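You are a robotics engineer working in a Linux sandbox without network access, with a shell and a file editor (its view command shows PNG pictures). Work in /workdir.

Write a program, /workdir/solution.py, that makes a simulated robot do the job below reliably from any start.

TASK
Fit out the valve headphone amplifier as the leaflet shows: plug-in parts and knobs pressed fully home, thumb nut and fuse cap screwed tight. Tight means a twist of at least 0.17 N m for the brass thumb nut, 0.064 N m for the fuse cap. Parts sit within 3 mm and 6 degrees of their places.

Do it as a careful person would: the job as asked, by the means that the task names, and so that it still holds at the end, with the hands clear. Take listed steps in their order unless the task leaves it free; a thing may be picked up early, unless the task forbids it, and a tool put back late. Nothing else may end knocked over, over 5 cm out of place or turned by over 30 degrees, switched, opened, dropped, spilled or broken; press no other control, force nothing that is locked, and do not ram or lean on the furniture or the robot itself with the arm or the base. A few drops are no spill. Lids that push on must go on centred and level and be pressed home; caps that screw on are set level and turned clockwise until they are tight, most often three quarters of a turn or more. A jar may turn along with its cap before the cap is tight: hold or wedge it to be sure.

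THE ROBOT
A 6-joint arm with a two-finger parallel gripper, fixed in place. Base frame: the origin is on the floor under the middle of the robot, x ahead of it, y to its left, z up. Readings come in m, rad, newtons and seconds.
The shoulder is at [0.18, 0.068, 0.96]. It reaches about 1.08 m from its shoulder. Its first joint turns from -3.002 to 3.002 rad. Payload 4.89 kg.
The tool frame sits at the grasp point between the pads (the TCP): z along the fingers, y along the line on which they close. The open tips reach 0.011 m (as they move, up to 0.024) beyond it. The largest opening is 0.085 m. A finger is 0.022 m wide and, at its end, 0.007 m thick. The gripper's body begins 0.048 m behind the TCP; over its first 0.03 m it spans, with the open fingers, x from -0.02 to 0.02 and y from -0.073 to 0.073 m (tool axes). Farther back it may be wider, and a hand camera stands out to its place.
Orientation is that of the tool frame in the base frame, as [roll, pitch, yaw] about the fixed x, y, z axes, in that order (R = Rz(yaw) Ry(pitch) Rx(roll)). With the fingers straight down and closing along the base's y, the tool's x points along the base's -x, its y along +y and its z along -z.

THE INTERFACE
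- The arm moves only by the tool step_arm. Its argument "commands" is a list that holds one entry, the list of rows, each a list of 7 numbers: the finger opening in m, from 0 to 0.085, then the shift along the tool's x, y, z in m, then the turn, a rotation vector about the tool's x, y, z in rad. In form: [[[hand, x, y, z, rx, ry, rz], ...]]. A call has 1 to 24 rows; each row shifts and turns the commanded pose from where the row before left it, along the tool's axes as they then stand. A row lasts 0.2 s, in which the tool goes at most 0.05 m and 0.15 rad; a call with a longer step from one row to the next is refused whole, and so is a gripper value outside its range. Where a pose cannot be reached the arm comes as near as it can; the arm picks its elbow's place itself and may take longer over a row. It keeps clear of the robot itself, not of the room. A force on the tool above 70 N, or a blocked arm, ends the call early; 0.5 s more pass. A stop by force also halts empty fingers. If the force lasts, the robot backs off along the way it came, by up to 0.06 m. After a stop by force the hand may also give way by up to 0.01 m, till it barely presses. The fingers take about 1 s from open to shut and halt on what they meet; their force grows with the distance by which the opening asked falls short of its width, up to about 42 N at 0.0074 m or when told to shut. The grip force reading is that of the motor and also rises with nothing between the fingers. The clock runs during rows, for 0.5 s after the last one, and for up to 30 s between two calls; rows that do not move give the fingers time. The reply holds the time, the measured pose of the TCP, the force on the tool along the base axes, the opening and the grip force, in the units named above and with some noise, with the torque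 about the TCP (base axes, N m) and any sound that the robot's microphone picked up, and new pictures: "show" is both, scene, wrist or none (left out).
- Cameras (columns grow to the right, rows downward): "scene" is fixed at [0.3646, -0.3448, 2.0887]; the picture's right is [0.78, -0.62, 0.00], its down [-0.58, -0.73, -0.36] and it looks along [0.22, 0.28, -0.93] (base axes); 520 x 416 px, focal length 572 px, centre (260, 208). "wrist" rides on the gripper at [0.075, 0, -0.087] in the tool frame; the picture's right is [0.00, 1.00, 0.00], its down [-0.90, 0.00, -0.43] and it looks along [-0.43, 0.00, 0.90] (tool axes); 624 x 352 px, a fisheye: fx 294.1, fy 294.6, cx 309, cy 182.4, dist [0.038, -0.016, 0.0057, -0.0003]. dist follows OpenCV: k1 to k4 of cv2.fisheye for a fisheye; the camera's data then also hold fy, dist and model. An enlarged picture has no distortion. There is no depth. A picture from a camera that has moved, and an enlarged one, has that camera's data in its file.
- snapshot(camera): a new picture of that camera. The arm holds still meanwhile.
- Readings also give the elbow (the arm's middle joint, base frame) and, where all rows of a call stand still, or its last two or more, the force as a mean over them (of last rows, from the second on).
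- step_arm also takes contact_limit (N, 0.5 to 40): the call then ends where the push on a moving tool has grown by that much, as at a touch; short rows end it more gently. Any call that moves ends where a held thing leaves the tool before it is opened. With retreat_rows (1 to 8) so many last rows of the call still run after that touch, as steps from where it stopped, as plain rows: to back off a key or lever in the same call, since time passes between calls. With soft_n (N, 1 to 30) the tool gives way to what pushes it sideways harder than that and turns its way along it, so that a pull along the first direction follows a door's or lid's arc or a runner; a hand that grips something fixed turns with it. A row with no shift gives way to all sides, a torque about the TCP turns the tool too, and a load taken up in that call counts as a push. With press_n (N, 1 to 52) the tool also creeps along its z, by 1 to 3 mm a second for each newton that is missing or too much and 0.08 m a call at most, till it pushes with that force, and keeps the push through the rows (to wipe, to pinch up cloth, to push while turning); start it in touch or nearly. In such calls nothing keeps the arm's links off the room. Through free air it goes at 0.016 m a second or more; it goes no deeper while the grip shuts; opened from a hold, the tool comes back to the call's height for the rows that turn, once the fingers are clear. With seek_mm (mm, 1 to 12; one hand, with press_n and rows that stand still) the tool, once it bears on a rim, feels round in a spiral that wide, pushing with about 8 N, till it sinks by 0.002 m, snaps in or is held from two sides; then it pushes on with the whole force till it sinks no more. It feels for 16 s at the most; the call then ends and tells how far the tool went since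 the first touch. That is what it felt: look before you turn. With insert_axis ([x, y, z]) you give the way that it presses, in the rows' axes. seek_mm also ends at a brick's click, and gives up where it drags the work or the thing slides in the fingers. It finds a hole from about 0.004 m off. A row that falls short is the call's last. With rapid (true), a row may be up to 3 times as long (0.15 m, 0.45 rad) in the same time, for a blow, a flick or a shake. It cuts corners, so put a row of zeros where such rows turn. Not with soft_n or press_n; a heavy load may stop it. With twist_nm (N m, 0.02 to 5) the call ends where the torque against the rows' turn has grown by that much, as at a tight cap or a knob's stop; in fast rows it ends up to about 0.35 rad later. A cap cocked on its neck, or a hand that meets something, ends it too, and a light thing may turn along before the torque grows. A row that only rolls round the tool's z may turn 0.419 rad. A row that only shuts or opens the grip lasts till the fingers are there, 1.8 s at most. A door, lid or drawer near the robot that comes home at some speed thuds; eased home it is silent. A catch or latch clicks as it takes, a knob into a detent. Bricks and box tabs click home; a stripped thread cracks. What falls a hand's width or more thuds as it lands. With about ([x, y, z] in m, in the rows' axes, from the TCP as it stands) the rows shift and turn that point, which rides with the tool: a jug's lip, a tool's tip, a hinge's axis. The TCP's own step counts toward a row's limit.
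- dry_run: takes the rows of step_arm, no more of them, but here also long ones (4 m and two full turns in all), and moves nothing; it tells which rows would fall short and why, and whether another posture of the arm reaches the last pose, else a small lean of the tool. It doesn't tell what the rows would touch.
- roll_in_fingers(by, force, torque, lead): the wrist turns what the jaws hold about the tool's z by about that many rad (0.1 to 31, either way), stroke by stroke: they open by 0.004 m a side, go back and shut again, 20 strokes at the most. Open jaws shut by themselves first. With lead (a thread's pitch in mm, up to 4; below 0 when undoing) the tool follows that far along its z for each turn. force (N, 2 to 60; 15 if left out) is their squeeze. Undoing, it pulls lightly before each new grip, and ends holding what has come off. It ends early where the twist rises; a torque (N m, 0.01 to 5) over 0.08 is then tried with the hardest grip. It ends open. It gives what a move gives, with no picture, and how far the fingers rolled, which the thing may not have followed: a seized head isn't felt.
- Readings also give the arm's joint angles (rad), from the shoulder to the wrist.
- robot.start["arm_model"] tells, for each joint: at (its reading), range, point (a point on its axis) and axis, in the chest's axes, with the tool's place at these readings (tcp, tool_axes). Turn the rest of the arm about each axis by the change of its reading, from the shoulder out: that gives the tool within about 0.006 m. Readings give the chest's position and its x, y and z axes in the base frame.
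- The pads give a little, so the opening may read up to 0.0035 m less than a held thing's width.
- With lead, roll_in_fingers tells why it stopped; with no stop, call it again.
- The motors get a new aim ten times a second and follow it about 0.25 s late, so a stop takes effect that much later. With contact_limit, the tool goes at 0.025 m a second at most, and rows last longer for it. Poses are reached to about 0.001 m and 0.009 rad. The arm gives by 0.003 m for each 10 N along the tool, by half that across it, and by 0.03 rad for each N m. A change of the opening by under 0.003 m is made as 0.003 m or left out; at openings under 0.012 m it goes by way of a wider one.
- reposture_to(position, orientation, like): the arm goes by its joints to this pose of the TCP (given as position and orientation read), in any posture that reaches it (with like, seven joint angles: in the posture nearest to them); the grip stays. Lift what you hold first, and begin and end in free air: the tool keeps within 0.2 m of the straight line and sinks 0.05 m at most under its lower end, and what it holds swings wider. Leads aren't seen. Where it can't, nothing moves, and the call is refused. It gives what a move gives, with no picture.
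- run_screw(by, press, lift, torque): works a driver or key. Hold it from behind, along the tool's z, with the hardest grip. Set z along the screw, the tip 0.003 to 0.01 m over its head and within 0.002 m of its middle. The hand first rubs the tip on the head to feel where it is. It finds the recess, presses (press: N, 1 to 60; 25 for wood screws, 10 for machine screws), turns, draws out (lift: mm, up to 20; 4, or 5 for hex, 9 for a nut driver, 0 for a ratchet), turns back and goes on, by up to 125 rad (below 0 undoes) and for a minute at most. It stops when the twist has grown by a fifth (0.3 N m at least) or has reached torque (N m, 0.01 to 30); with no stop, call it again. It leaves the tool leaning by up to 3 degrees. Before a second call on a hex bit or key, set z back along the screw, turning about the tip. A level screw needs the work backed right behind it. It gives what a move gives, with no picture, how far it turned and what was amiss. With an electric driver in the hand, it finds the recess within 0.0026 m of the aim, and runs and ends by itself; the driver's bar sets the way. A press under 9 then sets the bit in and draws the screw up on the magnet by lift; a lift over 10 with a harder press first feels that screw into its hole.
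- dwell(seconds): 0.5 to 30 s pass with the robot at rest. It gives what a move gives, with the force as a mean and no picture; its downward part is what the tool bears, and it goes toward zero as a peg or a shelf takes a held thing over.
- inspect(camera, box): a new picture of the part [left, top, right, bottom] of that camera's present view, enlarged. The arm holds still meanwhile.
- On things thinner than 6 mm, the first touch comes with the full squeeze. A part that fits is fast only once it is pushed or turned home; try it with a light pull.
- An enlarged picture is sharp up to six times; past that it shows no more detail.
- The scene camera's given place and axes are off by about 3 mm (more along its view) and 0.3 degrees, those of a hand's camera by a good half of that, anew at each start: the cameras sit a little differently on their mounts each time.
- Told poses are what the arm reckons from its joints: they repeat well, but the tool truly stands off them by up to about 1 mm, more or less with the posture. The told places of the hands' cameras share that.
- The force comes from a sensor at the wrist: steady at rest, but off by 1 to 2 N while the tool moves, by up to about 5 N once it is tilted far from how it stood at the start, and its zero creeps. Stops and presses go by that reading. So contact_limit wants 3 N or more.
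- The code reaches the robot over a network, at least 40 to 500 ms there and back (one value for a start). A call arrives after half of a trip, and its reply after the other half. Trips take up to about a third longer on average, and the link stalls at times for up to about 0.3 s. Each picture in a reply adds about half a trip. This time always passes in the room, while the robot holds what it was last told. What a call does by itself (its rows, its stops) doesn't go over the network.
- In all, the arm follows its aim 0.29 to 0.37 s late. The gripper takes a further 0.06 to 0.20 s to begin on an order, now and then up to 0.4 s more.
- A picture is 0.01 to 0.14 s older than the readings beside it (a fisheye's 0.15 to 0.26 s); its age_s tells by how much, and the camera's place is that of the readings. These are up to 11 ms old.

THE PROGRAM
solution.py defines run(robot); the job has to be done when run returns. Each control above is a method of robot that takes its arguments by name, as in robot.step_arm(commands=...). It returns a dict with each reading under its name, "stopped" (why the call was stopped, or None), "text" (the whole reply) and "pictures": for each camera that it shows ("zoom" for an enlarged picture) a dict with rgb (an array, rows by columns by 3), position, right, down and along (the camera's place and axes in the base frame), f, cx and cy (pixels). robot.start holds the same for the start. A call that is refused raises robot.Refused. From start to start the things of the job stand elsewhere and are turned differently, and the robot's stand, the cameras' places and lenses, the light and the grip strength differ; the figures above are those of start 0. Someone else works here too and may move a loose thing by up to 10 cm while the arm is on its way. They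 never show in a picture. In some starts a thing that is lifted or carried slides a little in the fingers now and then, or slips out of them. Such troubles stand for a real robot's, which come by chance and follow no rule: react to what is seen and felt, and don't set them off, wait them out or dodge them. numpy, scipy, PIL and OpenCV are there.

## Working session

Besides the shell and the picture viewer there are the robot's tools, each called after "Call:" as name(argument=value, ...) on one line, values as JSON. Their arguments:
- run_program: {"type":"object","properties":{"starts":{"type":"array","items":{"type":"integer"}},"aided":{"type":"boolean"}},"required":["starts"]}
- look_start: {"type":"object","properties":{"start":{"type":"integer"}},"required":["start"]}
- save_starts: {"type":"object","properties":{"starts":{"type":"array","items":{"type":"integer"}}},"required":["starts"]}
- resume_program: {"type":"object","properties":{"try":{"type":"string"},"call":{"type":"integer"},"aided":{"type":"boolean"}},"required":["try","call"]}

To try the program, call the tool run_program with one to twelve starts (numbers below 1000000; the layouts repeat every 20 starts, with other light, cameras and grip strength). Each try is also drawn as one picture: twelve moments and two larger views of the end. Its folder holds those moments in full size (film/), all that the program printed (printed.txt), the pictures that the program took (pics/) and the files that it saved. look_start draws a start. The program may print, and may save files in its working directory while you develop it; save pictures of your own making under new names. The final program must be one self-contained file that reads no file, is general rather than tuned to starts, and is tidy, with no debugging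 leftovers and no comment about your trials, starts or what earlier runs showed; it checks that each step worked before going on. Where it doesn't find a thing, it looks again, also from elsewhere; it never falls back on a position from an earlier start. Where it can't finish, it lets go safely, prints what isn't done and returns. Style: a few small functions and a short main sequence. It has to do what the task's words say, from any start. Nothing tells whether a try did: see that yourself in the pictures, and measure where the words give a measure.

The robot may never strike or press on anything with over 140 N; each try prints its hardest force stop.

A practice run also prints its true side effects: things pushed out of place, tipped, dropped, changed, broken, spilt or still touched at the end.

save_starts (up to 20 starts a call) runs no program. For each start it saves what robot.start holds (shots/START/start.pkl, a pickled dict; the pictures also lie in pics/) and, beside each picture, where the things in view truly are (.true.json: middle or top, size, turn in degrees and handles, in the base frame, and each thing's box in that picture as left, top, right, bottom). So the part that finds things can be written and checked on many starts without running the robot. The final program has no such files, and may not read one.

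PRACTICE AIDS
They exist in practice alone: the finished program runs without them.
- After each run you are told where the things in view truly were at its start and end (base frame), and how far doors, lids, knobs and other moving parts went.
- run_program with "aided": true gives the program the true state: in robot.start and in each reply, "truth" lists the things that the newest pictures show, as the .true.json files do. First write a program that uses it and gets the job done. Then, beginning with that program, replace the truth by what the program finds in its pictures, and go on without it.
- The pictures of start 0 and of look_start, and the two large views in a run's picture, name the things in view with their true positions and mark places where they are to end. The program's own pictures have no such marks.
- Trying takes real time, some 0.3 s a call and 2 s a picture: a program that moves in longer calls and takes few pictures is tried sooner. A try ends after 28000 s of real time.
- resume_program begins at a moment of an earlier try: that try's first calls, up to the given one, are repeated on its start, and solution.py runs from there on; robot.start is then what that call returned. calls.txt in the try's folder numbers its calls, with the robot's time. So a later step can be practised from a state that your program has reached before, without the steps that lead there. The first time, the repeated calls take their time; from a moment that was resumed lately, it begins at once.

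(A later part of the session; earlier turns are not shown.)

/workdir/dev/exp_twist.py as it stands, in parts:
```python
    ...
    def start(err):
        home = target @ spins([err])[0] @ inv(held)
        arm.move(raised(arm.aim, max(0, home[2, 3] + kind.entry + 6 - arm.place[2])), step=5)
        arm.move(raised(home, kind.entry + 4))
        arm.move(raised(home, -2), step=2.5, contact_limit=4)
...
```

Call:
run_program(starts=[220,221,222,223,224,225,226,227,228,229])

```text
start 220: the program ran to its end; ended at 1025 s after 315 calls; force stops 0; side effects: none; picture: runs/036_start220/film.png
truly, at the start (base frame, m): amplifier chassis middle [0.818, -0.032, 0.797], turned -87.0 degrees; valve screen middle [0.718, 0.282, 0.778], turned 59.0 degrees; valve screen middle [0.661, -0.158, 0.778], turned 156.0 degrees; transformer cover middle [0.643, 0.281, 0.766], turned -150.0 degrees; fuse middle [0.695, 0.19, 0.778], turned -90.0 degrees; large valve middle [0.87, 0.19, 0.815], turned -90.0 degrees; small valve middle [0.81, 0.19, 0.796], turned -90.0 degrees; capacitor middle [0.752, 0.19, 0.791], turned -90.0 degrees; control knob middle [0.647, -0.097, 0.749], turned -131.0 degrees; large valve middle [0.87, -0.24, 0.815], turned -90.0 degrees; small valve middle [0.81, -0.24, 0.796], turned -90.0 degrees; capacitor middle [0.752, -0.24, 0.791], turned -90.0 degrees; control knob middle [0.65, 0.016, 0.749], turned -97.0 degrees; brass thumb nut middle [0.602, -0.244, 0.747], turned -62.0 degrees; fuse cap middle [0.643, 0.072, 0.752], turned -7.0 degrees; jack adapter middle [0.695, -0.24, 0.77], turned -90.0 degrees
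truly, at the end (base frame, m): amplifier chassis middle [0.818, -0.032, 0.797], turned -87.0 degrees; valve screen middle [0.816, -0.14, 0.828], turned -43.0 degrees; valve screen middle [0.806, 0.075, 0.828], turned 144.0 degrees; transformer cover middle [0.869, -0.03, 0.816], turned 93.0 degrees; large valve middle [0.869, 0.071, 0.846], turned -87.0 degrees; small valve middle [0.805, 0.076, 0.828], turned -177.0 degrees; capacitor middle [0.819, -0.084, 0.822], turned -87.0 degrees; control knob middle [0.759, -0.097, 0.803], turned -143.0 degrees; large valve middle [0.878, -0.129, 0.846], turned -87.0 degrees; small valve middle [0.815, -0.14, 0.828], turned -177.0 degrees; capacitor middle [0.814, 0.02, 0.822], turned -87.0 degrees; control knob middle [0.754, 0.027, 0.803], turned -80.0 degrees; brass thumb nut middle [0.868, -0.029, 0.85], turned -53.0 degrees; fuse cap middle [0.804, -0.032, 0.816], turned 43.0 degrees; jack adapter middle [0.755, -0.035, 0.818], turned -72.0 degrees; amplifier leaflet middle [1.038, -0.014, 0.873], turned -90.0 degrees

start 221: the program ran to its end; ended at 995 s after 315 calls; force stops 0; side effects: none; picture: runs/036_start221/film.png
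truly, at the start (base frame, m): amplifier chassis middle [0.783, -0.126, 0.797], turned 91.0 degrees; valve screen middle [0.599, -0.069, 0.778], turned -122.0 degrees; valve screen middle [0.606, -0.002, 0.778], turned -58.0 degrees; transformer cover middle [0.635, -0.146, 0.766], turned 77.0 degrees; large valve middle [0.82, 0.09, 0.815], turned -90.0 degrees; small valve middle [0.76, 0.09, 0.796], turned -90.0 degrees; capacitor middle [0.702, 0.09, 0.791], turned -90.0 degrees; control knob middle [0.539, -0.403, 0.749], turned 108.0 degrees; large valve middle [0.82, -0.34, 0.815], turned -90.0 degrees; small valve middle [0.76, -0.34, 0.796], turned -90.0 degrees; capacitor middle [0.702, -0.34, 0.791], turned -90.0 degrees; control knob middle [0.549, -0.183, 0.749], turned -32.0 degrees; brass thumb nut middle [0.661, -0.061, 0.747], turned 113.0 degrees; fuse cap middle [0.659, -0.279, 0.752], turned -70.0 degrees; jack adapter middle [0.645, -0.34, 0.77], turned -90.0 degrees
truly, at the end (base frame, m): amplifier chassis middle [0.783, -0.126, 0.797], turned 91.0 degrees; valve screen middle [0.791, -0.234, 0.828], turned -121.0 degrees; valve screen middle [0.79, -0.018, 0.828], turned -103.0 degrees; transformer cover middle [0.733, -0.126, 0.816], turned 90.0 degrees; large valve middle [0.729, -0.227, 0.846], turned -89.0 degrees; small valve middle [0.792, -0.234, 0.828], turned -179.0 degrees; capacitor middle [0.785, -0.074, 0.822], turned -89.0 degrees; control knob middle [0.844, -0.063, 0.803], turned 138.0 degrees; large valve middle [0.727, -0.026, 0.846], turned -89.0 degrees; small valve middle [0.79, -0.018, 0.828], turned -179.0 degrees; capacitor middle [0.785, -0.178, 0.822], turned -89.0 degrees; control knob middle [0.846, -0.187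, 0.803], turned -2.0 degrees; brass thumb nut middle [0.733, -0.126, 0.85], turned 87.0 degrees; fuse cap middle [0.797, -0.126, 0.816], turned 39.0 degrees; jack adapter middle [0.847, -0.125, 0.818], turned -60.0 degrees; amplifier leaflet middle [0.995, -0.144, 0.873], turned -90.0 degrees

start 222: the program ran to its end; ended at 924 s after 312 calls; force stops 0; side effects: none; picture: runs/036_start222/film.png
truly, at the start (base frame, m): amplifier chassis middle [0.813, -0.128, 0.797], turned -96.0 degrees; valve screen middle [0.657, 0.113, 0.778], turned -142.0 degrees; valve screen middle [0.656, -0.105, 0.778], turned -31.0 degrees; transformer cover middle [0.844, 0.188, 0.766], turned 19.0 degrees; fuse middle [0.695, 0.09, 0.778], turned -90.0 degrees; large valve middle [0.87, 0.09, 0.815], turned -90.0 degrees; small valve middle [0.81, 0.09, 0.796], turned -90.0 degrees; capacitor middle [0.752, 0.09, 0.791], turned -90.0 degrees; control knob middle [0.619, -0.192, 0.749], turned 40.0 degrees; large valve middle [0.87, -0.34, 0.815], turned -90.0 degrees; small valve middle [0.81, -0.34, 0.796], turned -90.0 degrees; capacitor middle [0.752, -0.34, 0.791], turned -90.0 degrees; control knob middle [0.697, -0.398, 0.749], turned 158.0 degrees; brass thumb nut middle [0.615, 0.008, 0.747], turned -55.0 degrees; fuse cap middle [0.677, -0.183, 0.752], turned 113.0 degrees; jack adapter middle [0.695, -0.34, 0.77], turned -90.0 degrees
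truly, at the end (base frame, m): amplifier chassis middle [0.813, -0.128, 0.797], turned -96.0 degrees; valve screen middle [0.794, -0.234, 0.828], turned -178.0 degrees; valve screen middle [0.817, -0.02, 0.828], turned -52.0 degrees; transformer cover middle [0.863, -0.133, 0.816], turned -6.0 degrees; large valve middle [0.878, -0.034, 0.846], turned -96.0 degrees; small valve middle [0.816, -0.02, 0.828], turned 174.0 degrees; capacitor middle [0.806, -0.18, 0.822], turned -96.0 degrees; control knob middle [0.758, -0.06, 0.803], turned 64.0 degrees; large valve middle [0.858, -0.233, 0.846], turned -96.0 degrees; small valve middle [0.795, -0.235, 0.828], turned 174.0 degrees; capacitor middle [0.817, -0.076, 0.822], turned -96.0 degrees; control knob middle [0.745, -0.183, 0.803], turned -147.0 degrees; brass thumb nut middle [0.863, -0.133, 0.85], turned -70.0 degrees; fuse cap middle [0.799, -0.127, 0.816], turned 141.0 degrees; jack adapter middle [0.75, -0.122, 0.818], turned -66.0 degrees; amplifier leaflet middle [1.04, -0.092, 0.873], turned -90.0 degrees

start 223: the program ran to its end; ended at 890 s after 314 calls; force stops 0; side effects: none; picture: runs/036_start223/film.png
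truly, at the start (base frame, m): amplifier chassis middle [0.491, -0.603, 0.797], turned -133.0 degrees; valve screen middle [0.476, -0.42, 0.778], turned -117.0 degrees; valve screen middle [0.35, -0.395, 0.778], turned -108.0 degrees; transformer cover middle [0.545, -0.25, 0.766], turned 128.0 degrees; fuse middle [0.555, -0.357, 0.778], turned -135.0 degrees; large valve middle [0.679, -0.481, 0.815], turned -135.0 degrees; small valve middle [0.636, -0.438, 0.796], turned -135.0 degrees; capacitor middle [0.595, -0.397, 0.791], turned -135.0 degrees; control knob middle [0.711, -0.388, 0.749], turned 180.0 degrees; large valve middle [0.375, -0.785, 0.815], turned -135.0 degrees; small valve middle [0.332, -0.742, 0.796], turned -135.0 degrees; capacitor middle [0.291, -0.701, 0.791], turned -135.0 degrees; control knob middle [0.327, -0.534, 0.749], turned 132.0 degrees; brass thumb nut middle [0.404, -0.435, 0.747], turned -7.0 degrees; fuse cap middle [0.171, -0.605, 0.752], turned -74.0 degrees; jack adapter middle [0.251, -0.661, 0.77], turned -135.0 degrees
truly, at the end (base frame, m): amplifier chassis middle [0.491, -0.603, 0.797], turned -133.0 degrees; valve screen middle [0.411, -0.676, 0.828], turned -160.0 degrees; valve screen middle [0.559, -0.519, 0.828], turned -120.0 degrees; transformer cover middle [0.527, -0.638, 0.816], turned 137.0 degrees; large valve middle [0.6, -0.568, 0.846], turned -133.0 degrees; small valve middle [0.559, -0.519, 0.828], turned 137.0 degrees; capacitor middle [0.454, -0.64, 0.822], turned -133.0 degrees; control knob middle [0.404, -0.606, 0.803], turned 106.0 degrees; small valve middle [0.411, -0.677, 0.828], turned 137.0 degrees; capacitor middle [0.525, -0.564, 0.822], turned -133.0 degrees; control knob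 middle [0.489, -0.516, 0.803], turned 163.0 degrees; brass thumb nut middle [0.528, -0.638, 0.85], turned -61.0 degrees; fuse cap middle [0.481, -0.594, 0.816], turned -24.0 degrees; jack adapter middle [0.445, -0.56, 0.818], turned -103.0 degrees; amplifier leaflet middle [0.641, -0.769, 0.873], turned -135.0 degrees; fir tree middle [0.205, -0.778, 0.772], turned -135.0 degrees

start 224: the program ran to its end; ended at 1030 s after 314 calls; force stops 0; side effects: none; picture: runs/036_start224/film.png
truly, at the start (base frame, m): amplifier chassis middle [0.766, -0.008, 0.797], turned -88.0 degrees; valve screen middle [0.782, 0.333, 0.778], turned -170.0 degrees; valve screen middle [0.619, -0.129, 0.778], turned -108.0 degrees; transformer cover middle [0.607, 0.07, 0.766], turned -110.0 degrees; large valve middle [0.82, 0.24, 0.815], turned -90.0 degrees; small valve middle [0.76, 0.24, 0.796], turned -90.0 degrees; capacitor middle [0.702, 0.24, 0.791], turned -90.0 degrees; control knob middle [0.584, -0.069, 0.749], turned -128.0 degrees; large valve middle [0.82, -0.19, 0.815], turned -90.0 degrees; small valve middle [0.76, -0.19, 0.796], turned -90.0 degrees; capacitor middle [0.702, -0.19, 0.791], turned -90.0 degrees; control knob middle [0.631, 0.181, 0.749], turned 148.0 degrees; brass thumb nut middle [0.553, -0.127, 0.747], turned 38.0 degrees; fuse cap middle [0.801, -0.285, 0.752], turned 160.0 degrees; jack adapter middle [0.645, -0.19, 0.77], turned -90.0 degrees
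truly, at the end (base frame, m): amplifier chassis middle [0.766, -0.008, 0.797], turned -88.0 degrees; valve screen middle [0.761, -0.117, 0.828], turned 72.0 degrees; valve screen middle [0.753, 0.099, 0.828], turned -106.0 degrees; transformer cover middle [0.815, -0.007, 0.816], turned -88.0 degrees; large valve middle [0.824, -0.106, 0.846], turned -88.0 degrees; small valve middle [0.754, 0.099, 0.828], turned -178.0 degrees; capacitor middle [0.762, 0.044, 0.822], turned -88.0 degrees; control knob middle [0.701, 0.052, 0.803], turned -111.0 degrees; large valve middle [0.817, 0.094, 0.846], turned -88.0 degrees; small valve middle [0.762, -0.116, 0.828], turned -178.0 degrees; capacitor middle [0.766, -0.06, 0.822], turned -88.0 degrees; control knob middle [0.706, -0.072, 0.803], turned 45.0 degrees; brass thumb nut middle [0.816, -0.006, 0.85], turned 14.0 degrees; fuse cap middle [0.752, -0.009, 0.816], turned -133.0 degrees; jack adapter middle [0.702, -0.011, 0.818], turned -73.0 degrees; amplifier leaflet middle [0.976, 0.047, 0.873], turned -89.0 degrees

start 225: the program ran to its end; ended at 902 s after 316 calls; force stops 0; side effects: none; picture: runs/036_start225/film.png
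truly, at the start (base frame, m): amplifier chassis middle [0.754, 0.021, 0.797], turned 4.0 degrees; valve screen middle [0.806, 0.335, 0.778], turned -177.0 degrees; valve screen middle [0.638, 0.287, 0.778], turned 154.0 degrees; transformer cover middle [0.616, 0.201, 0.766], turned 164.0 degrees; large valve middle [0.87, 0.24, 0.815], turned -90.0 degrees; small valve middle [0.81, 0.24, 0.796], turned -90.0 degrees; capacitor middle [0.752, 0.24, 0.791], turned -90.0 degrees; control knob middle [0.823, -0.247, 0.749], turned -49.0 degrees; large valve middle [0.87, -0.19, 0.815], turned -90.0 degrees; small valve middle [0.81, -0.19, 0.796], turned -90.0 degrees; capacitor middle [0.752, -0.19, 0.791], turned -90.0 degrees; control knob middle [0.571, 0.097, 0.749], turned 151.0 degrees; brass thumb nut middle [0.693, -0.11, 0.747], turned -70.0 degrees; fuse cap middle [0.807, -0.114, 0.752], turned 170.0 degrees; jack adapter middle [0.695, -0.19, 0.77], turned -90.0 degrees; peg tier middle [0.64, 0.455, 0.756], turned -90.0 degrees
truly, at the end (base frame, m): amplifier chassis middle [0.754, 0.021, 0.797], turned 4.0 degrees; valve screen middle [0.862, 0.02, 0.828], turned 124.0 degrees; valve screen middle [0.647, 0.006, 0.828], turned 143.0 degrees; transformer cover middle [0.751, 0.071, 0.816], turned 3.0 degrees; large valve middle [0.85, 0.082, 0.846], turned -176.0 degrees; small valve middle [0.862, 0.02, 0.828], turned -86.0 degrees; capacitor middle [0.806, 0.022, 0.822], turned -176.0 degrees; control knob middle [0.696, -0.045, 0.803], turned -15.0 degrees; large valve middle [0.651, 0.069, 0.846], turned -86.0 degrees; small valve middle [0.647, 0.006, 0.828], turned -86.0 degrees; capacitor middle [0.702, 0.015, 0.822], turned 4.0 degrees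; control knob middle [0.82, -0.037, 0.803], turned -162.0 degrees; brass thumb nut middle [0.751, 0.071, 0.85], turned -13.0 degrees; fuse cap middle [0.755, 0.007, 0.816], turned 162.0 degrees; jack adapter middle [0.758, -0.043, 0.818], turned -116.0 degrees; amplifier leaflet middle [1.025, 0.047, 0.873], turned -88.0 degrees

start 226: the program ran to its end; ended at 966 s after 326 calls; force stops 0; side effects: none; picture: runs/036_start226/film.png
truly, at the start (base frame, m): amplifier chassis middle [0.764, -0.103, 0.797], turned -90.0 degrees; valve screen middle [0.897, 0.202, 0.778], turned 118.0 degrees; valve screen middle [0.83, 0.089, 0.778], turned -9.0 degrees; transformer cover middle [0.602, -0.061, 0.766], turned 90.0 degrees; fuse middle [0.645, 0.14, 0.778], turned -90.0 degrees; large valve middle [0.82, 0.14, 0.815], turned -90.0 degrees; small valve middle [0.76, 0.14, 0.796], turned -90.0 degrees; capacitor middle [0.702, 0.14, 0.791], turned -90.0 degrees; control knob middle [0.749, -0.381, 0.749], turned -16.0 degrees; large valve middle [0.82, -0.29, 0.815], turned -90.0 degrees; small valve middle [0.76, -0.29, 0.796], turned -90.0 degrees; capacitor middle [0.702, -0.29, 0.791], turned -90.0 degrees; control knob middle [0.546, -0.283, 0.749], turned 72.0 degrees; brass thumb nut middle [0.553, 0.071, 0.747], turned 1.0 degrees; fuse cap middle [0.842, -0.403, 0.752], turned -8.0 degrees; jack adapter middle [0.645, -0.29, 0.77], turned -90.0 degrees
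truly, at the end (base frame, m): amplifier chassis middle [0.764, -0.103, 0.797], turned -90.0 degrees; valve screen middle [0.756, -0.212, 0.828], turned 29.0 degrees; valve screen middle [0.756, 0.005, 0.828], turned 18.0 degrees; transformer cover middle [0.814, -0.103, 0.816], turned 90.0 degrees; large valve middle [0.819, -0.003, 0.846], turned -90.0 degrees; small valve middle [0.756, 0.005, 0.828], turned -180.0 degrees; capacitor middle [0.762, -0.156, 0.822], turned -90.0 degrees; control knob middle [0.702, -0.165, 0.803], turned 105.0 degrees; large valve middle [0.82, -0.203, 0.846], turned -90.0 degrees; small valve middle [0.757, -0.211, 0.828], turned -180.0 degrees; capacitor middle [0.762, -0.052, 0.822], turned -90.0 degrees; control knob middle [0.702, -0.041, 0.803], turned 117.0 degrees; brass thumb nut middle [0.814, -0.103, 0.85], turned -23.0 degrees; fuse cap middle [0.75, -0.103, 0.816], turned 100.0 degrees; jack adapter middle [0.7, -0.104, 0.818], turned -60.0 degrees; amplifier leaflet middle [0.975, -0.162, 0.873], turned -88.0 degrees

start 227: the program ran to its end; ended at 954 s after 313 calls; force stops 0; side effects: none; picture: runs/036_start227/film.png
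truly, at the start (base frame, m): amplifier chassis middle [0.473, -0.697, 0.797], turned 40.0 degrees; valve screen middle [0.283, -0.53, 0.778], turned -154.0 degrees; valve screen middle [0.434, -0.42, 0.778], turned 140.0 degrees; transformer cover middle [0.322, -0.614, 0.766], turned 64.0 degrees; large valve middle [0.643, -0.587, 0.815], turned -135.0 degrees; small valve middle [0.601, -0.544, 0.796], turned -135.0 degrees; capacitor middle [0.56, -0.503, 0.791], turned -135.0 degrees; control knob middle [0.393, -0.564, 0.749], turned 34.0 degrees; large valve middle [0.339, -0.891, 0.815], turned -135.0 degrees; small valve middle [0.297, -0.849, 0.796], turned -135.0 degrees; capacitor middle [0.256, -0.808, 0.791], turned -135.0 degrees; control knob middle [0.275, -0.703, 0.749], turned 125.0 degrees; brass thumb nut middle [0.582, -0.391, 0.747], turned 10.0 degrees; fuse cap middle [0.18, -0.71, 0.752], turned -45.0 degrees; jack adapter middle [0.216, -0.767, 0.77], turned -135.0 degrees; peg tier middle [0.633, -0.272, 0.756], turned -135.0 degrees
truly, at the end (base frame, m): amplifier chassis middle [0.473, -0.697, 0.797], turned 40.0 degrees; valve screen middle [0.561, -0.633, 0.828], turned 171.0 degrees; valve screen middle [0.395, -0.771, 0.828], turned 89.0 degrees; transformer cover middle [0.441, -0.658, 0.816], turned 40.0 degrees; large valve middle [0.361, -0.718, 0.846], turned -140.0 degrees; small valve middle [0.395, -0.772, 0.828], turned 130.0 degrees; capacitor middle [0.434, -0.731, 0.822], turned -140.0 degrees; control knob middle [0.465, -0.784, 0.803], turned 43.0 degrees; large valve middle [0.515, -0.59, 0.846], turned -140.0 degrees; small valve middle [0.561, -0.634, 0.828], turned -140.0 degrees; capacitor middle [0.514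, -0.665, 0.822], turned -140.0 degrees; control knob middle [0.56, -0.705, 0.803], turned 45.0 degrees; brass thumb nut middle [0.441, -0.658, 0.85], turned 8.0 degrees; fuse cap middle [0.482, -0.707, 0.816], turned -19.0 degrees; jack adapter middle [0.514, -0.746, 0.818], turned -111.0 degrees; amplifier leaflet middle [0.611, -0.858, 0.873], turned -135.0 degrees

start 228: the program ran to its end; ended at 1044 s after 314 calls; force stops 0; side effects: none; picture: runs/036_start228/film.png
truly, at the start (base frame, m): amplifier chassis middle [0.489, -0.499, 0.797], turned -143.0 degrees; valve screen middle [0.451, -0.234, 0.778], turned -109.0 degrees; valve screen middle [0.572, -0.177, 0.778], turned -94.0 degrees; transformer cover middle [0.73, -0.337, 0.766], turned -116.0 degrees; large valve middle [0.679, -0.41, 0.815], turned -135.0 degrees; small valve middle [0.636, -0.368, 0.796], turned -135.0 degrees; capacitor middle [0.595, -0.327, 0.791], turned -135.0 degrees; control knob middle [0.285, -0.711, 0.749], turned -159.0 degrees; large valve middle [0.375, -0.714, 0.815], turned -135.0 degrees; small valve middle [0.332, -0.672, 0.796], turned -135.0 degrees; capacitor middle [0.291, -0.631, 0.791], turned -135.0 degrees; control knob middle [0.253, -0.475, 0.749], turned -92.0 degrees; brass thumb nut middle [0.233, -0.532, 0.747], turned -122.0 degrees; fuse cap middle [0.365, -0.645, 0.752], turned -10.0 degrees; jack adapter middle [0.251, -0.59, 0.77], turned -135.0 degrees; pillar middle [0.117, -0.718, 0.83], turned -135.0 degrees
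truly, at the end (base frame, m): amplifier chassis middle [0.489, -0.499, 0.797], turned -144.0 degrees; valve screen middle [0.571, -0.428, 0.828], turned -162.0 degrees; valve screen middle [0.397, -0.556, 0.828], turned -162.0 degrees; transformer cover middle [0.518, -0.54, 0.816], turned 127.0 degrees; large valve middle [0.602, -0.484, 0.846], turned -144.0 degrees; small valve middle [0.571, -0.428, 0.828], turned -54.0 degrees; capacitor middle [0.446, -0.528, 0.822], turned -144.0 degrees; control knob middle [0.402, -0.486, 0.803], turned -90.0 degrees; large valve middle [0.441, -0.603, 0.846], turned -144.0 degrees; small valve middle [0.397, -0.557, 0.828], turned 126.0 degrees; capacitor middle [0.529, -0.466, 0.822], turned -144.0 degrees; control knob middle [0.502, -0.412, 0.803], turned -41.0 degrees; brass thumb nut middle [0.519, -0.539, 0.85], turned -124.0 degrees; fuse cap middle [0.481, -0.488, 0.816], turned 74.0 degrees; jack adapter middle [0.451, -0.448, 0.818], turned -99.0 degrees; amplifier leaflet middle [0.638, -0.668, 0.873], turned -135.0 degrees

start 229: the program ran to its end; ended at 920 s after 306 calls; force stops 0; side effects: none; picture: runs/036_start229/film.png
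truly, at the start (base frame, m): amplifier chassis middle [0.523, 0.426, 0.797], turned -42.0 degrees; valve screen middle [0.386, 0.363, 0.778], turned -142.0 degrees; valve screen middle [0.416, 0.26, 0.778], turned -80.0 degrees; transformer cover middle [0.19, 0.499, 0.766], turned -133.0 degrees; fuse middle [0.286, 0.484, 0.778], turned -45.0 degrees; large valve middle [0.41, 0.608, 0.815], turned -45.0 degrees; small valve middle [0.368, 0.566, 0.796], turned -45.0 degrees; capacitor middle [0.327, 0.525, 0.791], turned -45.0 degrees; control knob middle [0.679, 0.187, 0.749], turned -125.0 degrees; large valve middle [0.714, 0.304, 0.815], turned -45.0 degrees; small valve middle [0.672, 0.262, 0.796], turned -45.0 degrees; capacitor middle [0.631, 0.221, 0.791], turned -45.0 degrees; control knob middle [0.519, 0.178, 0.749], turned 7.0 degrees; brass thumb nut middle [0.245, 0.402, 0.747], turned 25.0 degrees; fuse cap middle [0.307, 0.424, 0.752], turned 27.0 degrees; jack adapter middle [0.59, 0.18, 0.77], turned -45.0 degrees
truly, at the end (base frame, m): amplifier chassis middle [0.522, 0.425, 0.797], turned -42.0 degrees; valve screen middle [0.596, 0.346, 0.828], turned 176.0 degrees; valve screen middle [0.437, 0.492, 0.828], turned -88.0 degrees; transformer cover middle [0.556, 0.462, 0.816], turned -133.0 degrees; large valve middle [0.633, 0.399, 0.846], turned -42.0 degrees; small valve middle [0.437, 0.492, 0.828], turned -132.0 degrees; capacitor middle [0.56, 0.389, 0.822], turned -42.0 degrees; control knob middle [0.527, 0.338, 0.803], turned -63.0 degrees; large valve middle [0.486, 0.534, 0.846], turned -42.0 degrees; small valve middle [0.597, 0.347, 0.828], turned -132.0 degrees; capacitor middle [0.483, 0.459, 0.822], turned -42.0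 degrees; control knob middle [0.435, 0.421, 0.803], turned 54.0 degrees; brass thumb nut middle [0.556, 0.462, 0.85], turned 0.0 degrees; fuse cap middle [0.513, 0.415, 0.816], turned 105.0 degrees; jack adapter middle [0.479, 0.378, 0.818], turned -12.0 degrees; amplifier leaflet middle [0.681, 0.575, 0.873], turned -45.0 degrees
```

```bash
cd /workdir; for r in runs/036_*; do echo "== $r: $(cat $r/printed.txt | tr '\n' ';' | cut -c1-300)"; grep roll_in $r/calls.txt | awk '{printf "%s ", $1}'; echo; done; ls runs/036_start223/pics | tail -12; cat mont.py
```

```text
== runs/036_start220: 
50 51 52 53 54 55 56 90 91 92 93 94 
== runs/036_start221: 
49 50 51 52 53 54 55 88 89 90 91 92 
== runs/036_start222: 
49 50 51 52 53 54 55 88 89 90 91 92 
== runs/036_start223: 
50 51 52 53 54 55 56 89 90 91 92 93 
== runs/036_start224: 
49 50 51 52 53 54 55 88 89 90 91 92 
== runs/036_start225: 
50 51 52 53 54 55 56 89 90 91 92 93 
== runs/036_start226: 
49 50 51 52 53 54 55 107 108 109 110 111 
== runs/036_start227: 
49 50 51 52 53 54 55 88 89 90 91 92 
== runs/036_start228: 
50 51 52 53 54 55 56 90 91 92 93 94 
== runs/036_start229: 
49 50 51 52 53 54 55 88 89 90 91 92 
311_zoom.json
311_zoom.png
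326_zoom.json
326_zoom.png
328_zoom.json
328_zoom.png
335_zoom.json
335_zoom.png
336_zoom.json
336_zoom.png
347_zoom.json
347_zoom.png
import sys
from PIL import Image, ImageDraw
def mont(files,out,cols=3,scale=1.0,label=True):
    ims=[Image.open(f).convert('RGB') if isinstance(f,str) else Image.fromarray(f) for f in files]
    if scale!=1: ims=[i.resize((int(i.width*scale),int(i.height*scale)),Image.LANCZOS) for i in ims]
    w=max(i.width for i in ims);h=max(i.height for i in ims)
    rows=(len(ims)+cols-1)//cols
    M=Image.new('RGB',(w*cols,h*rows))
    d=ImageDraw.Draw(M)
    for k,i in enumerate(ims):
        M.paste(i,((k%cols)*w,(k//cols)*h))
        if label: d.text(((k%cols)*w+2,(k//cols)*h+2),files[k].split('/')[-1] if isinstance(files[k],str) else str(k),fill=(255,255,0))
    M.save(out)
if __name__=='__main__':
    mont(sys.argv[4:],sys.argv[1],int(sys.argv[2]),float(sys.argv[3]))
```

View /workdir/runs/036_start223/film.png

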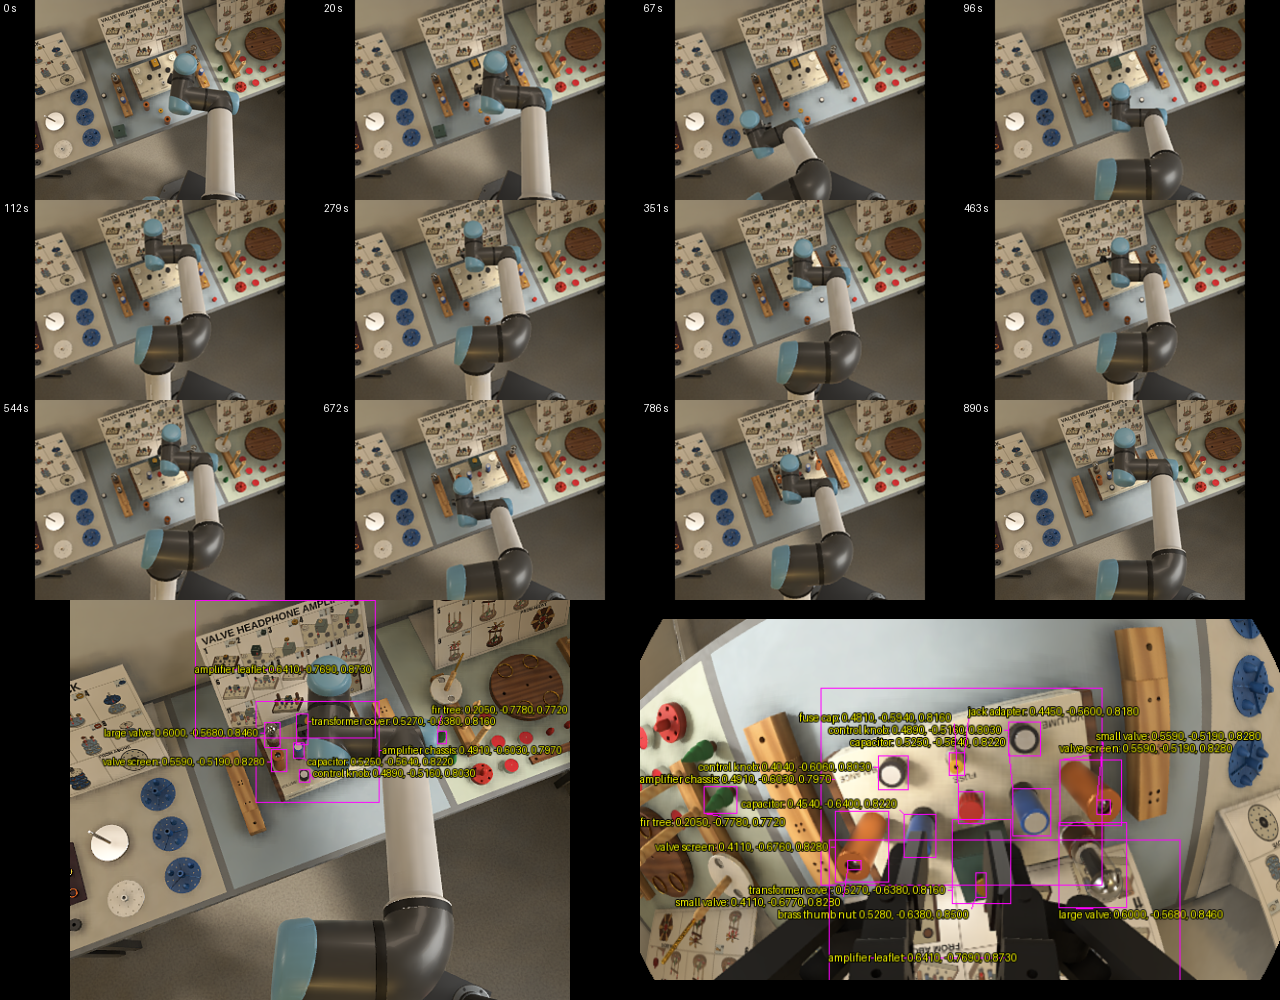

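```bash
cd /workdir; ls runs/036_start223/pics/*.png | tail -22 | head -12 | xargs python3 mont.py /tmp/m223.png 6 0.4; sed -n 55,112p runs/036_start226/calls.txt | awk '{printf "%s:%s:%s ", $1,$2,$4}'; echo; ls runs/036_start226/pics/*.png | sed -n 14,36p
```

```text
55:348.9:roll_in_fingers 56:350.2:step_arm 57:351.7:step_arm 58:351.8:inspect 59:359.8:step_arm 60:359.9:inspect 61:361.3:step_arm 62:362.9:step_arm 63:364.6:step_arm 64:366.9:step_arm 65:371.0:step_arm 66:372.1:step_arm 67:372.1:inspect 68:372.6:inspect 69:374.8:step_arm 70:378.0:step_arm 71:379.7:step_arm 72:381.2:step_arm 73:382.7:step_arm 74:382.8:inspect 75:395.2:step_arm 76:395.2:inspect 77:396.7:step_arm 78:398.4:step_arm 79:400.4:step_arm 80:402.1:step_arm 81:408.2:step_arm 82:410.1:step_arm 83:412.9:step_arm 84:414.1:step_arm 85:415.9:step_arm 86:417.4:step_arm 87:419.1:step_arm 88:421.8:step_arm 89:421.9:inspect 90:425.6:step_arm 91:425.7:inspect 92:428.8:step_arm 93:428.9:inspect 94:434.6:step_arm 95:434.7:inspect 96:436.1:step_arm 97:437.9:step_arm 98:439.8:step_arm 99:441.6:step_arm 100:445.7:step_arm 101:446.8:step_arm 102:446.8:inspect 103:447.3:inspect 104:449.6:step_arm 105:452.1:step_arm 106:453.8:step_arm 107:513.2:roll_in_fingers 108:526.0:roll_in_fingers 109:538.4:roll_in_fingers 110:551.5:roll_in_fingers 111:564.0:roll_in_fingers 112:565.3:step_arm 
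runs/036_start226/pics/036_zoom.png
runs/036_start226/pics/044_zoom.png
runs/036_start226/pics/046_zoom.png
runs/036_start226/pics/056_zoom.png
runs/036_start226/pics/057_zoom.png
runs/036_start226/pics/077_zoom.png
runs/036_start226/pics/079_zoom.png
runs/036_start226/pics/087_zoom.png
runs/036_start226/pics/088_zoom.png
runs/036_start226/pics/094_zoom.png
runs/036_start226/pics/097_zoom.png
runs/036_start226/pics/111_zoom.png
runs/036_start226/pics/113_zoom.png
runs/036_start226/pics/115_zoom.png
runs/036_start226/pics/117_zoom.png
runs/036_start226/pics/125_zoom.png
runs/036_start226/pics/126_zoom.png
runs/036_start226/pics/139_zoom.png
runs/036_start226/pics/141_zoom.png
runs/036_start226/pics/149_zoom.png
runs/036_start226/pics/150_zoom.png
runs/036_start226/pics/159_zoom.png
runs/036_start226/pics/161_zoom.png
```

View /tmp/m223.png

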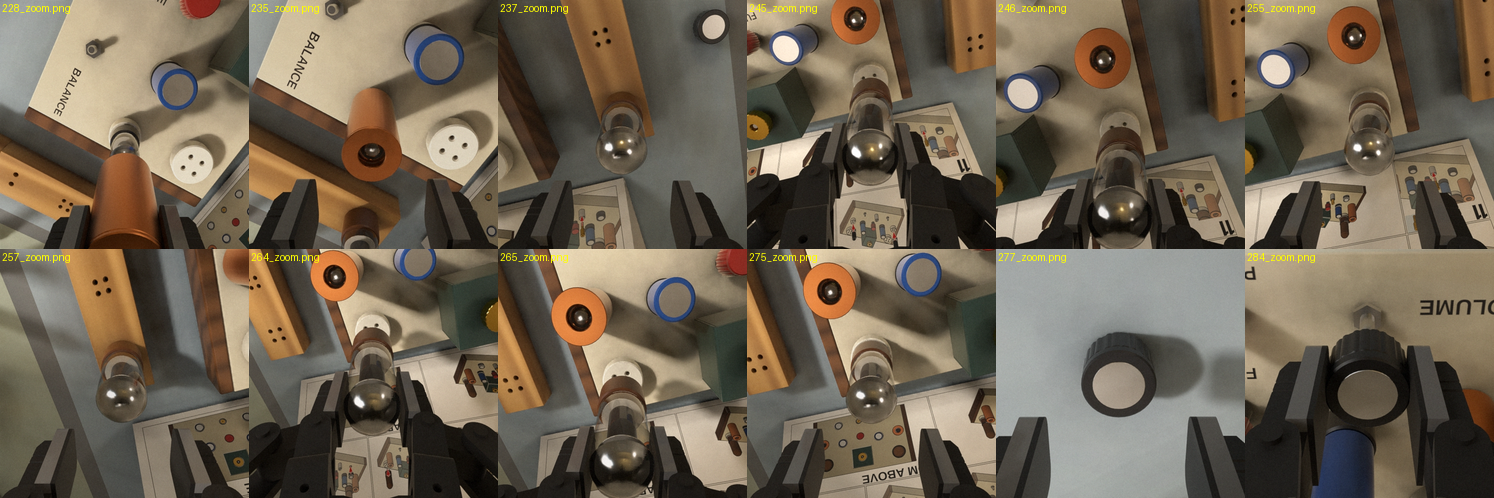

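```bash
cd /workdir; cat > dev/exp_tight.py <<'E'


def run(robot):
    cap = robot.start["position"][2] < 0.85
    name = "fuse cap" if cap else "brass thumb nut"
    def yaw():
        r = robot.snapshot(camera="wrist")
        return [t["yaw"] for t in r["truth"] if t["name"] == name]
    out = [name, yaw()]
    for T in ((0.07, 0.1, 0.14, 0.2) if cap else (0.18, 0.22, 0.26, 0.26)):
        r = robot.roll_in_fingers(by=2, force=30, torque=T, lead=2.0 if cap else 1.0)
        out += ["| T", T, "rolled", r["fingers rolled"], "ok" if "asked for" in (r["stopped"] or "") else r["stopped"], r.get("heard", ""), yaw()]
    print(*out)
E
cat dev/final_b.py dev/exp_tight.py > solution.py
```

```text
(no output)
```

Call:
resume_program(try="036_start220", call=56, aided=true)

```text
start 220: the program ran to its end; ended at 413 s after 9 calls; force stops 0; side effects: none; picture: runs/037_start220/film.png
truly, at the start (base frame, m): amplifier chassis middle [0.818, -0.032, 0.797], turned -87.0 degrees; valve screen middle [0.718, 0.282, 0.778], turned 59.0 degrees; valve screen middle [0.661, -0.158, 0.778], turned 156.0 degrees; transformer cover middle [0.643, 0.281, 0.766], turned -150.0 degrees; fuse middle [0.695, 0.19, 0.778], turned -90.0 degrees; large valve middle [0.87, 0.19, 0.815], turned -90.0 degrees; small valve middle [0.81, 0.19, 0.796], turned -90.0 degrees; capacitor middle [0.752, 0.19, 0.791], turned -90.0 degrees; control knob middle [0.647, -0.097, 0.749], turned -131.0 degrees; large valve middle [0.87, -0.24, 0.815], turned -90.0 degrees; small valve middle [0.81, -0.24, 0.796], turned -90.0 degrees; capacitor middle [0.752, -0.24, 0.791], turned -90.0 degrees; control knob middle [0.65, 0.016, 0.749], turned -97.0 degrees; brass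 thumb nut middle [0.602, -0.244, 0.747], turned -62.0 degrees; fuse cap middle [0.643, 0.072, 0.752], turned -7.0 degrees; jack adapter middle [0.695, -0.24, 0.77], turned -90.0 degrees
truly, at the end (base frame, m): amplifier chassis middle [0.818, -0.032, 0.797], turned -87.0 degrees; valve screen middle [0.718, 0.282, 0.778], turned 59.0 degrees; valve screen middle [0.661, -0.158, 0.778], turned 156.0 degrees; transformer cover middle [0.869, -0.03, 0.816], turned 93.0 degrees; large valve middle [0.87, 0.19, 0.815], turned -90.0 degrees; small valve middle [0.81, 0.19, 0.796], turned -90.0 degrees; capacitor middle [0.752, 0.19, 0.791], turned -90.0 degrees; control knob middle [0.647, -0.097, 0.749], turned -131.0 degrees; large valve middle [0.87, -0.24, 0.815], turned -90.0 degrees; small valve middle [0.81, -0.24, 0.796], turned -90.0 degrees; capacitor middle [0.752, -0.24, 0.791], turned -90.0 degrees; control knob middle [0.65, 0.016, 0.749], turned -97.0 degrees; brass thumb nut middle [0.868, -0.029, 0.85], turned -53.0 degrees; fuse cap middle [0.643, 0.072, 0.752], turned -7.0 degrees; jack adapter middle [0.695, -0.24, 0.77], turned -90.0 degrees; amplifier leaflet middle [1.038, -0.014, 0.873], turned -90.0 degrees
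brass thumb nut [-53.0] | T 0.18 rolled 0.0 ok  [-53.0] | T 0.22 rolled 0.0 ok  [-53.0] | T 0.26 rolled 0.0 ok  [-53.0] | T 0.26 rolled 0.0 ok  [-53.0]
```

Call:
resume_program(try="036_start223", call=56, aided=true)

```text
start 223: the program ran to its end; ended at 381 s after 9 calls; force stops 0; side effects: none; picture: runs/038_start223/film.png
truly, at the start (base frame, m): amplifier chassis middle [0.491, -0.603, 0.797], turned -133.0 degrees; valve screen middle [0.476, -0.42, 0.778], turned -117.0 degrees; valve screen middle [0.35, -0.395, 0.778], turned -108.0 degrees; transformer cover middle [0.545, -0.25, 0.766], turned 128.0 degrees; fuse middle [0.555, -0.357, 0.778], turned -135.0 degrees; large valve middle [0.679, -0.481, 0.815], turned -135.0 degrees; small valve middle [0.636, -0.438, 0.796], turned -135.0 degrees; capacitor middle [0.595, -0.397, 0.791], turned -135.0 degrees; control knob middle [0.711, -0.388, 0.749], turned 180.0 degrees; large valve middle [0.375, -0.785, 0.815], turned -135.0 degrees; small valve middle [0.332, -0.742, 0.796], turned -135.0 degrees; capacitor middle [0.291, -0.701, 0.791], turned -135.0 degrees; control knob middle [0.327, -0.534, 0.749], turned 132.0 degrees; brass thumb nut middle [0.404, -0.435, 0.747], turned -7.0 degrees; fuse cap middle [0.171, -0.605, 0.752], turned -74.0 degrees; jack adapter middle [0.251, -0.661, 0.77], turned -135.0 degrees
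truly, at the end (base frame, m): amplifier chassis middle [0.491, -0.604, 0.797], turned -133.0 degrees; valve screen middle [0.476, -0.42, 0.778], turned -117.0 degrees; valve screen middle [0.35, -0.395, 0.778], turned -108.0 degrees; transformer cover middle [0.527, -0.638, 0.816], turned 137.0 degrees; fuse middle [0.555, -0.357, 0.778], turned -135.0 degrees; large valve middle [0.679, -0.481, 0.815], turned -135.0 degrees; small valve middle [0.636, -0.438, 0.796], turned -135.0 degrees; capacitor middle [0.595, -0.397, 0.791], turned -135.0 degrees; control knob middle [0.711, -0.388, 0.749], turned 180.0 degrees; large valve middle [0.375, -0.785, 0.815], turned -135.0 degrees; capacitor middle [0.291, -0.701, 0.791], turned -135.0 degrees; control knob middle [0.327, -0.534, 0.749], turned 132.0 degrees; brass thumb nut middle [0.528, -0.638, 0.85], turned -63.0 degrees; fuse cap middle [0.171, -0.605, 0.752], turned -74.0 degrees; jack adapter middle [0.251, -0.661, 0.77], turned -135.0 degrees; amplifier leaflet middle [0.641, -0.769, 0.873], turned -135.0 degrees
brass thumb nut [-62.0] | T 0.18 rolled 0.0 ok  [-62.0] | T 0.22 rolled 0.0 ok  [-62.0] | T 0.26 rolled 2.007 None  [-63.0] | T 0.26 rolled 0.314 ok  [-63.0]
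```

Call:
resume_program(try="036_start229", call=55, aided=true)

```text
start 229: the program ran to its end; ended at 390 s after 9 calls; force stops 0; side effects: none; picture: runs/039_start229/film.png
truly, at the start (base frame, m): amplifier chassis middle [0.523, 0.426, 0.797], turned -42.0 degrees; valve screen middle [0.386, 0.363, 0.778], turned -142.0 degrees; valve screen middle [0.416, 0.26, 0.778], turned -80.0 degrees; transformer cover middle [0.19, 0.499, 0.766], turned -133.0 degrees; fuse middle [0.286, 0.484, 0.778], turned -45.0 degrees; large valve middle [0.41, 0.608, 0.815], turned -45.0 degrees; small valve middle [0.368, 0.566, 0.796], turned -45.0 degrees; capacitor middle [0.327, 0.525, 0.791], turned -45.0 degrees; control knob middle [0.679, 0.187, 0.749], turned -125.0 degrees; large valve middle [0.714, 0.304, 0.815], turned -45.0 degrees; small valve middle [0.672, 0.262, 0.796], turned -45.0 degrees; capacitor middle [0.631, 0.221, 0.791], turned -45.0 degrees; control knob middle [0.519, 0.178, 0.749], turned 7.0 degrees; brass thumb nut middle [0.245, 0.402, 0.747], turned 25.0 degrees; fuse cap middle [0.307, 0.424, 0.752], turned 27.0 degrees; jack adapter middle [0.59, 0.18, 0.77], turned -45.0 degrees
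truly, at the end (base frame, m): amplifier chassis middle [0.523, 0.426, 0.797], turned -42.0 degrees; valve screen middle [0.386, 0.363, 0.778], turned -142.0 degrees; valve screen middle [0.416, 0.26, 0.778], turned -80.0 degrees; transformer cover middle [0.556, 0.462, 0.816], turned -133.0 degrees; large valve middle [0.41, 0.608, 0.815], turned -45.0 degrees; small valve middle [0.368, 0.566, 0.796], turned -45.0 degrees; capacitor middle [0.327, 0.525, 0.791], turned -45.0 degrees; control knob middle [0.679, 0.187, 0.749], turned -125.0 degrees; large valve middle [0.714, 0.304, 0.815], turned -45.0 degrees; small valve middle [0.672, 0.262, 0.796], turned -45.0 degrees; capacitor middle [0.631, 0.221, 0.791], turned -45.0 degrees; control knob middle [0.519, 0.178, 0.749], turned 7.0 degrees; brass thumb nut middle [0.556, 0.462, 0.85], turned -1.0 degrees; fuse cap middle [0.307, 0.424, 0.752], turned 27.0 degrees; jack adapter middle [0.59, 0.18, 0.77], turned -45.0 degrees; amplifier leaflet middle [0.681, 0.575, 0.873], turned -45.0 degrees
brass thumb nut [0.0] | T 0.18 rolled 0.0 ok  [0.0] | T 0.22 rolled 0.0 ok  [0.0] | T 0.26 rolled 0.0 ok  [-1.0] | T 0.26 rolled 0.0 ok  [-1.0]
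```

Call:
resume_program(try="036_start224", call=92, aided=true)

```text
start 224: the program ran to its end; ended at 596 s after 9 calls; force stops 0; side effects: none; picture: runs/040_start224/film.png
truly, at the start (base frame, m): amplifier chassis middle [0.766, -0.008, 0.797], turned -88.0 degrees; valve screen middle [0.782, 0.333, 0.778], turned -170.0 degrees; valve screen middle [0.619, -0.129, 0.778], turned -108.0 degrees; transformer cover middle [0.607, 0.07, 0.766], turned -110.0 degrees; large valve middle [0.82, 0.24, 0.815], turned -90.0 degrees; small valve middle [0.76, 0.24, 0.796], turned -90.0 degrees; capacitor middle [0.702, 0.24, 0.791], turned -90.0 degrees; control knob middle [0.584, -0.069, 0.749], turned -128.0 degrees; large valve middle [0.82, -0.19, 0.815], turned -90.0 degrees; small valve middle [0.76, -0.19, 0.796], turned -90.0 degrees; capacitor middle [0.702, -0.19, 0.791], turned -90.0 degrees; control knob middle [0.631, 0.181, 0.749], turned 148.0 degrees; brass thumb nut middle [0.553, -0.127, 0.747], turned 38.0 degrees; fuse cap middle [0.801, -0.285, 0.752], turned 160.0 degrees; jack adapter middle [0.645, -0.19, 0.77], turned -90.0 degrees
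truly, at the end (base frame, m): amplifier chassis middle [0.766, -0.008, 0.797], turned -88.0 degrees; valve screen middle [0.782, 0.333, 0.778], turned -170.0 degrees; valve screen middle [0.619, -0.129, 0.778], turned -108.0 degrees; transformer cover middle [0.815, -0.007, 0.816], turned -88.0 degrees; large valve middle [0.82, 0.24, 0.815], turned -90.0 degrees; small valve middle [0.76, 0.24, 0.796], turned -90.0 degrees; capacitor middle [0.702, 0.24, 0.791], turned -90.0 degrees; control knob middle [0.584, -0.069, 0.749], turned -128.0 degrees; large valve middle [0.82, -0.19, 0.815], turned -90.0 degrees; capacitor middle [0.702, -0.19, 0.791], turned -90.0 degrees; control knob middle [0.631, 0.181, 0.749], turned 148.0 degrees; fuse cap middle [0.752, -0.009, 0.816], turned -134.0 degrees; jack adapter middle [0.645, -0.19, 0.77], turned -90.0 degrees; amplifier leaflet middle [0.976, 0.047, 0.873], turned -89.0 degrees; fir tree middle [0.695, -0.305, 0.772], turned -90.0 degrees; fir tree middle [0.625, -0.305, 0.772], turned -90.0 degrees
fuse cap [-133.0] | T 0.07 rolled 0.017 ok  [-135.0] | T 0.1 rolled 0.0 ok  [-133.0] | T 0.14 rolled 0.0 ok  [-133.0] | T 0.2 rolled 0.087 ok  [-134.0]
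```

Call:
resume_program(try="036_start227", call=92, aided=true)

```text
start 227: the program ran to its end; ended at 568 s after 9 calls; force stops 0; side effects: none; picture: runs/041_start227/film.png
truly, at the start (base frame, m): amplifier chassis middle [0.473, -0.697, 0.797], turned 40.0 degrees; valve screen middle [0.283, -0.53, 0.778], turned -154.0 degrees; valve screen middle [0.434, -0.42, 0.778], turned 140.0 degrees; transformer cover middle [0.322, -0.614, 0.766], turned 64.0 degrees; large valve middle [0.643, -0.587, 0.815], turned -135.0 degrees; small valve middle [0.601, -0.544, 0.796], turned -135.0 degrees; capacitor middle [0.56, -0.503, 0.791], turned -135.0 degrees; control knob middle [0.393, -0.564, 0.749], turned 34.0 degrees; large valve middle [0.339, -0.891, 0.815], turned -135.0 degrees; small valve middle [0.297, -0.849, 0.796], turned -135.0 degrees; capacitor middle [0.256, -0.808, 0.791], turned -135.0 degrees; control knob middle [0.275, -0.703, 0.749], turned 125.0 degrees; brass thumb nut middle [0.582, -0.391, 0.747], turned 10.0 degrees; fuse cap middle [0.18, -0.71, 0.752], turned -45.0 degrees; jack adapter middle [0.216, -0.767, 0.77], turned -135.0 degrees; peg tier middle [0.633, -0.272, 0.756], turned -135.0 degrees
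truly, at the end (base frame, m): amplifier chassis middle [0.473, -0.696, 0.797], turned 40.0 degrees; valve screen middle [0.283, -0.53, 0.778], turned -154.0 degrees; valve screen middle [0.434, -0.42, 0.778], turned 140.0 degrees; transformer cover middle [0.441, -0.658, 0.816], turned 40.0 degrees; large valve middle [0.643, -0.587, 0.815], turned -135.0 degrees; small valve middle [0.601, -0.544, 0.796], turned -135.0 degrees; capacitor middle [0.56, -0.503, 0.791], turned -135.0 degrees; control knob middle [0.393, -0.564, 0.749], turned 34.0 degrees; large valve middle [0.339, -0.891, 0.815], turned -135.0 degrees; small valve middle [0.297, -0.849, 0.796], turned -135.0 degrees; capacitor middle [0.256, -0.808, 0.791], turned -135.0 degrees; control knob middle [0.275, -0.703, 0.749], turned 125.0 degrees; brass thumb nut middle [0.441, -0.658, 0.85], turned 8.0 degrees; fuse cap middle [0.482, -0.707, 0.816], turned -18.0 degrees; jack adapter middle [0.216, -0.767, 0.77], turned -135.0 degrees; amplifier leaflet middle [0.611, -0.858, 0.873], turned -135.0 degrees
fuse cap [-19.0] | T 0.07 rolled 0.017 ok  [-19.0] | T 0.1 rolled 0.0 ok  [-20.0] | T 0.14 rolled 0.017 ok  [-19.0] | T 0.2 rolled 0.087 ok  [-18.0]
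```

```bash
cd /workdir; cp dev/final_b.py solution.py; for r in $(ls -t runs | head -5); do echo "== $r"; cat runs/$r/printed.txt | cut -c1-600; done
```

```text
== 041_start227
fuse cap [-19.0] | T 0.07 rolled 0.017 ok  [-19.0] | T 0.1 rolled 0.0 ok  [-20.0] | T 0.14 rolled 0.017 ok  [-19.0] | T 0.2 rolled 0.087 ok  [-18.0]
== 040_start224
fuse cap [-133.0] | T 0.07 rolled 0.017 ok  [-135.0] | T 0.1 rolled 0.0 ok  [-133.0] | T 0.14 rolled 0.0 ok  [-133.0] | T 0.2 rolled 0.087 ok  [-134.0]
== 039_start229
brass thumb nut [0.0] | T 0.18 rolled 0.0 ok  [0.0] | T 0.22 rolled 0.0 ok  [0.0] | T 0.26 rolled 0.0 ok  [-1.0] | T 0.26 rolled 0.0 ok  [-1.0]
== 038_start223
brass thumb nut [-62.0] | T 0.18 rolled 0.0 ok  [-62.0] | T 0.22 rolled 0.0 ok  [-62.0] | T 0.26 rolled 2.007 None  [-63.0] | T 0.26 rolled 0.314 ok  [-63.0]
== 037_start220
brass thumb nut [-53.0] | T 0.18 rolled 0.0 ok  [-53.0] | T 0.22 rolled 0.0 ok  [-53.0] | T 0.26 rolled 0.0 ok  [-53.0] | T 0.26 rolled 0.0 ok  [-53.0]
```

```bash
cd /workdir; cmp solution.py dev/final_b.py && echo same; tail -15 solution.py
```

```text
same
        if not bench.homes(kind):
            return
    raise Trouble(f"the {kind.name} cannot be fitted")


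def run(robot):
    arm, to_do = Arm(robot), list(LEAFLET)
    try:
        bench = Bench(arm)
        while to_do:
            fit_all(bench, to_do[0])
            to_do.pop(0)
    except Trouble as trouble:
        print(f"Stopped, as {trouble}. Not done: {', '.join(kind.name for kind in to_do)}.")
    arm.rise()
```

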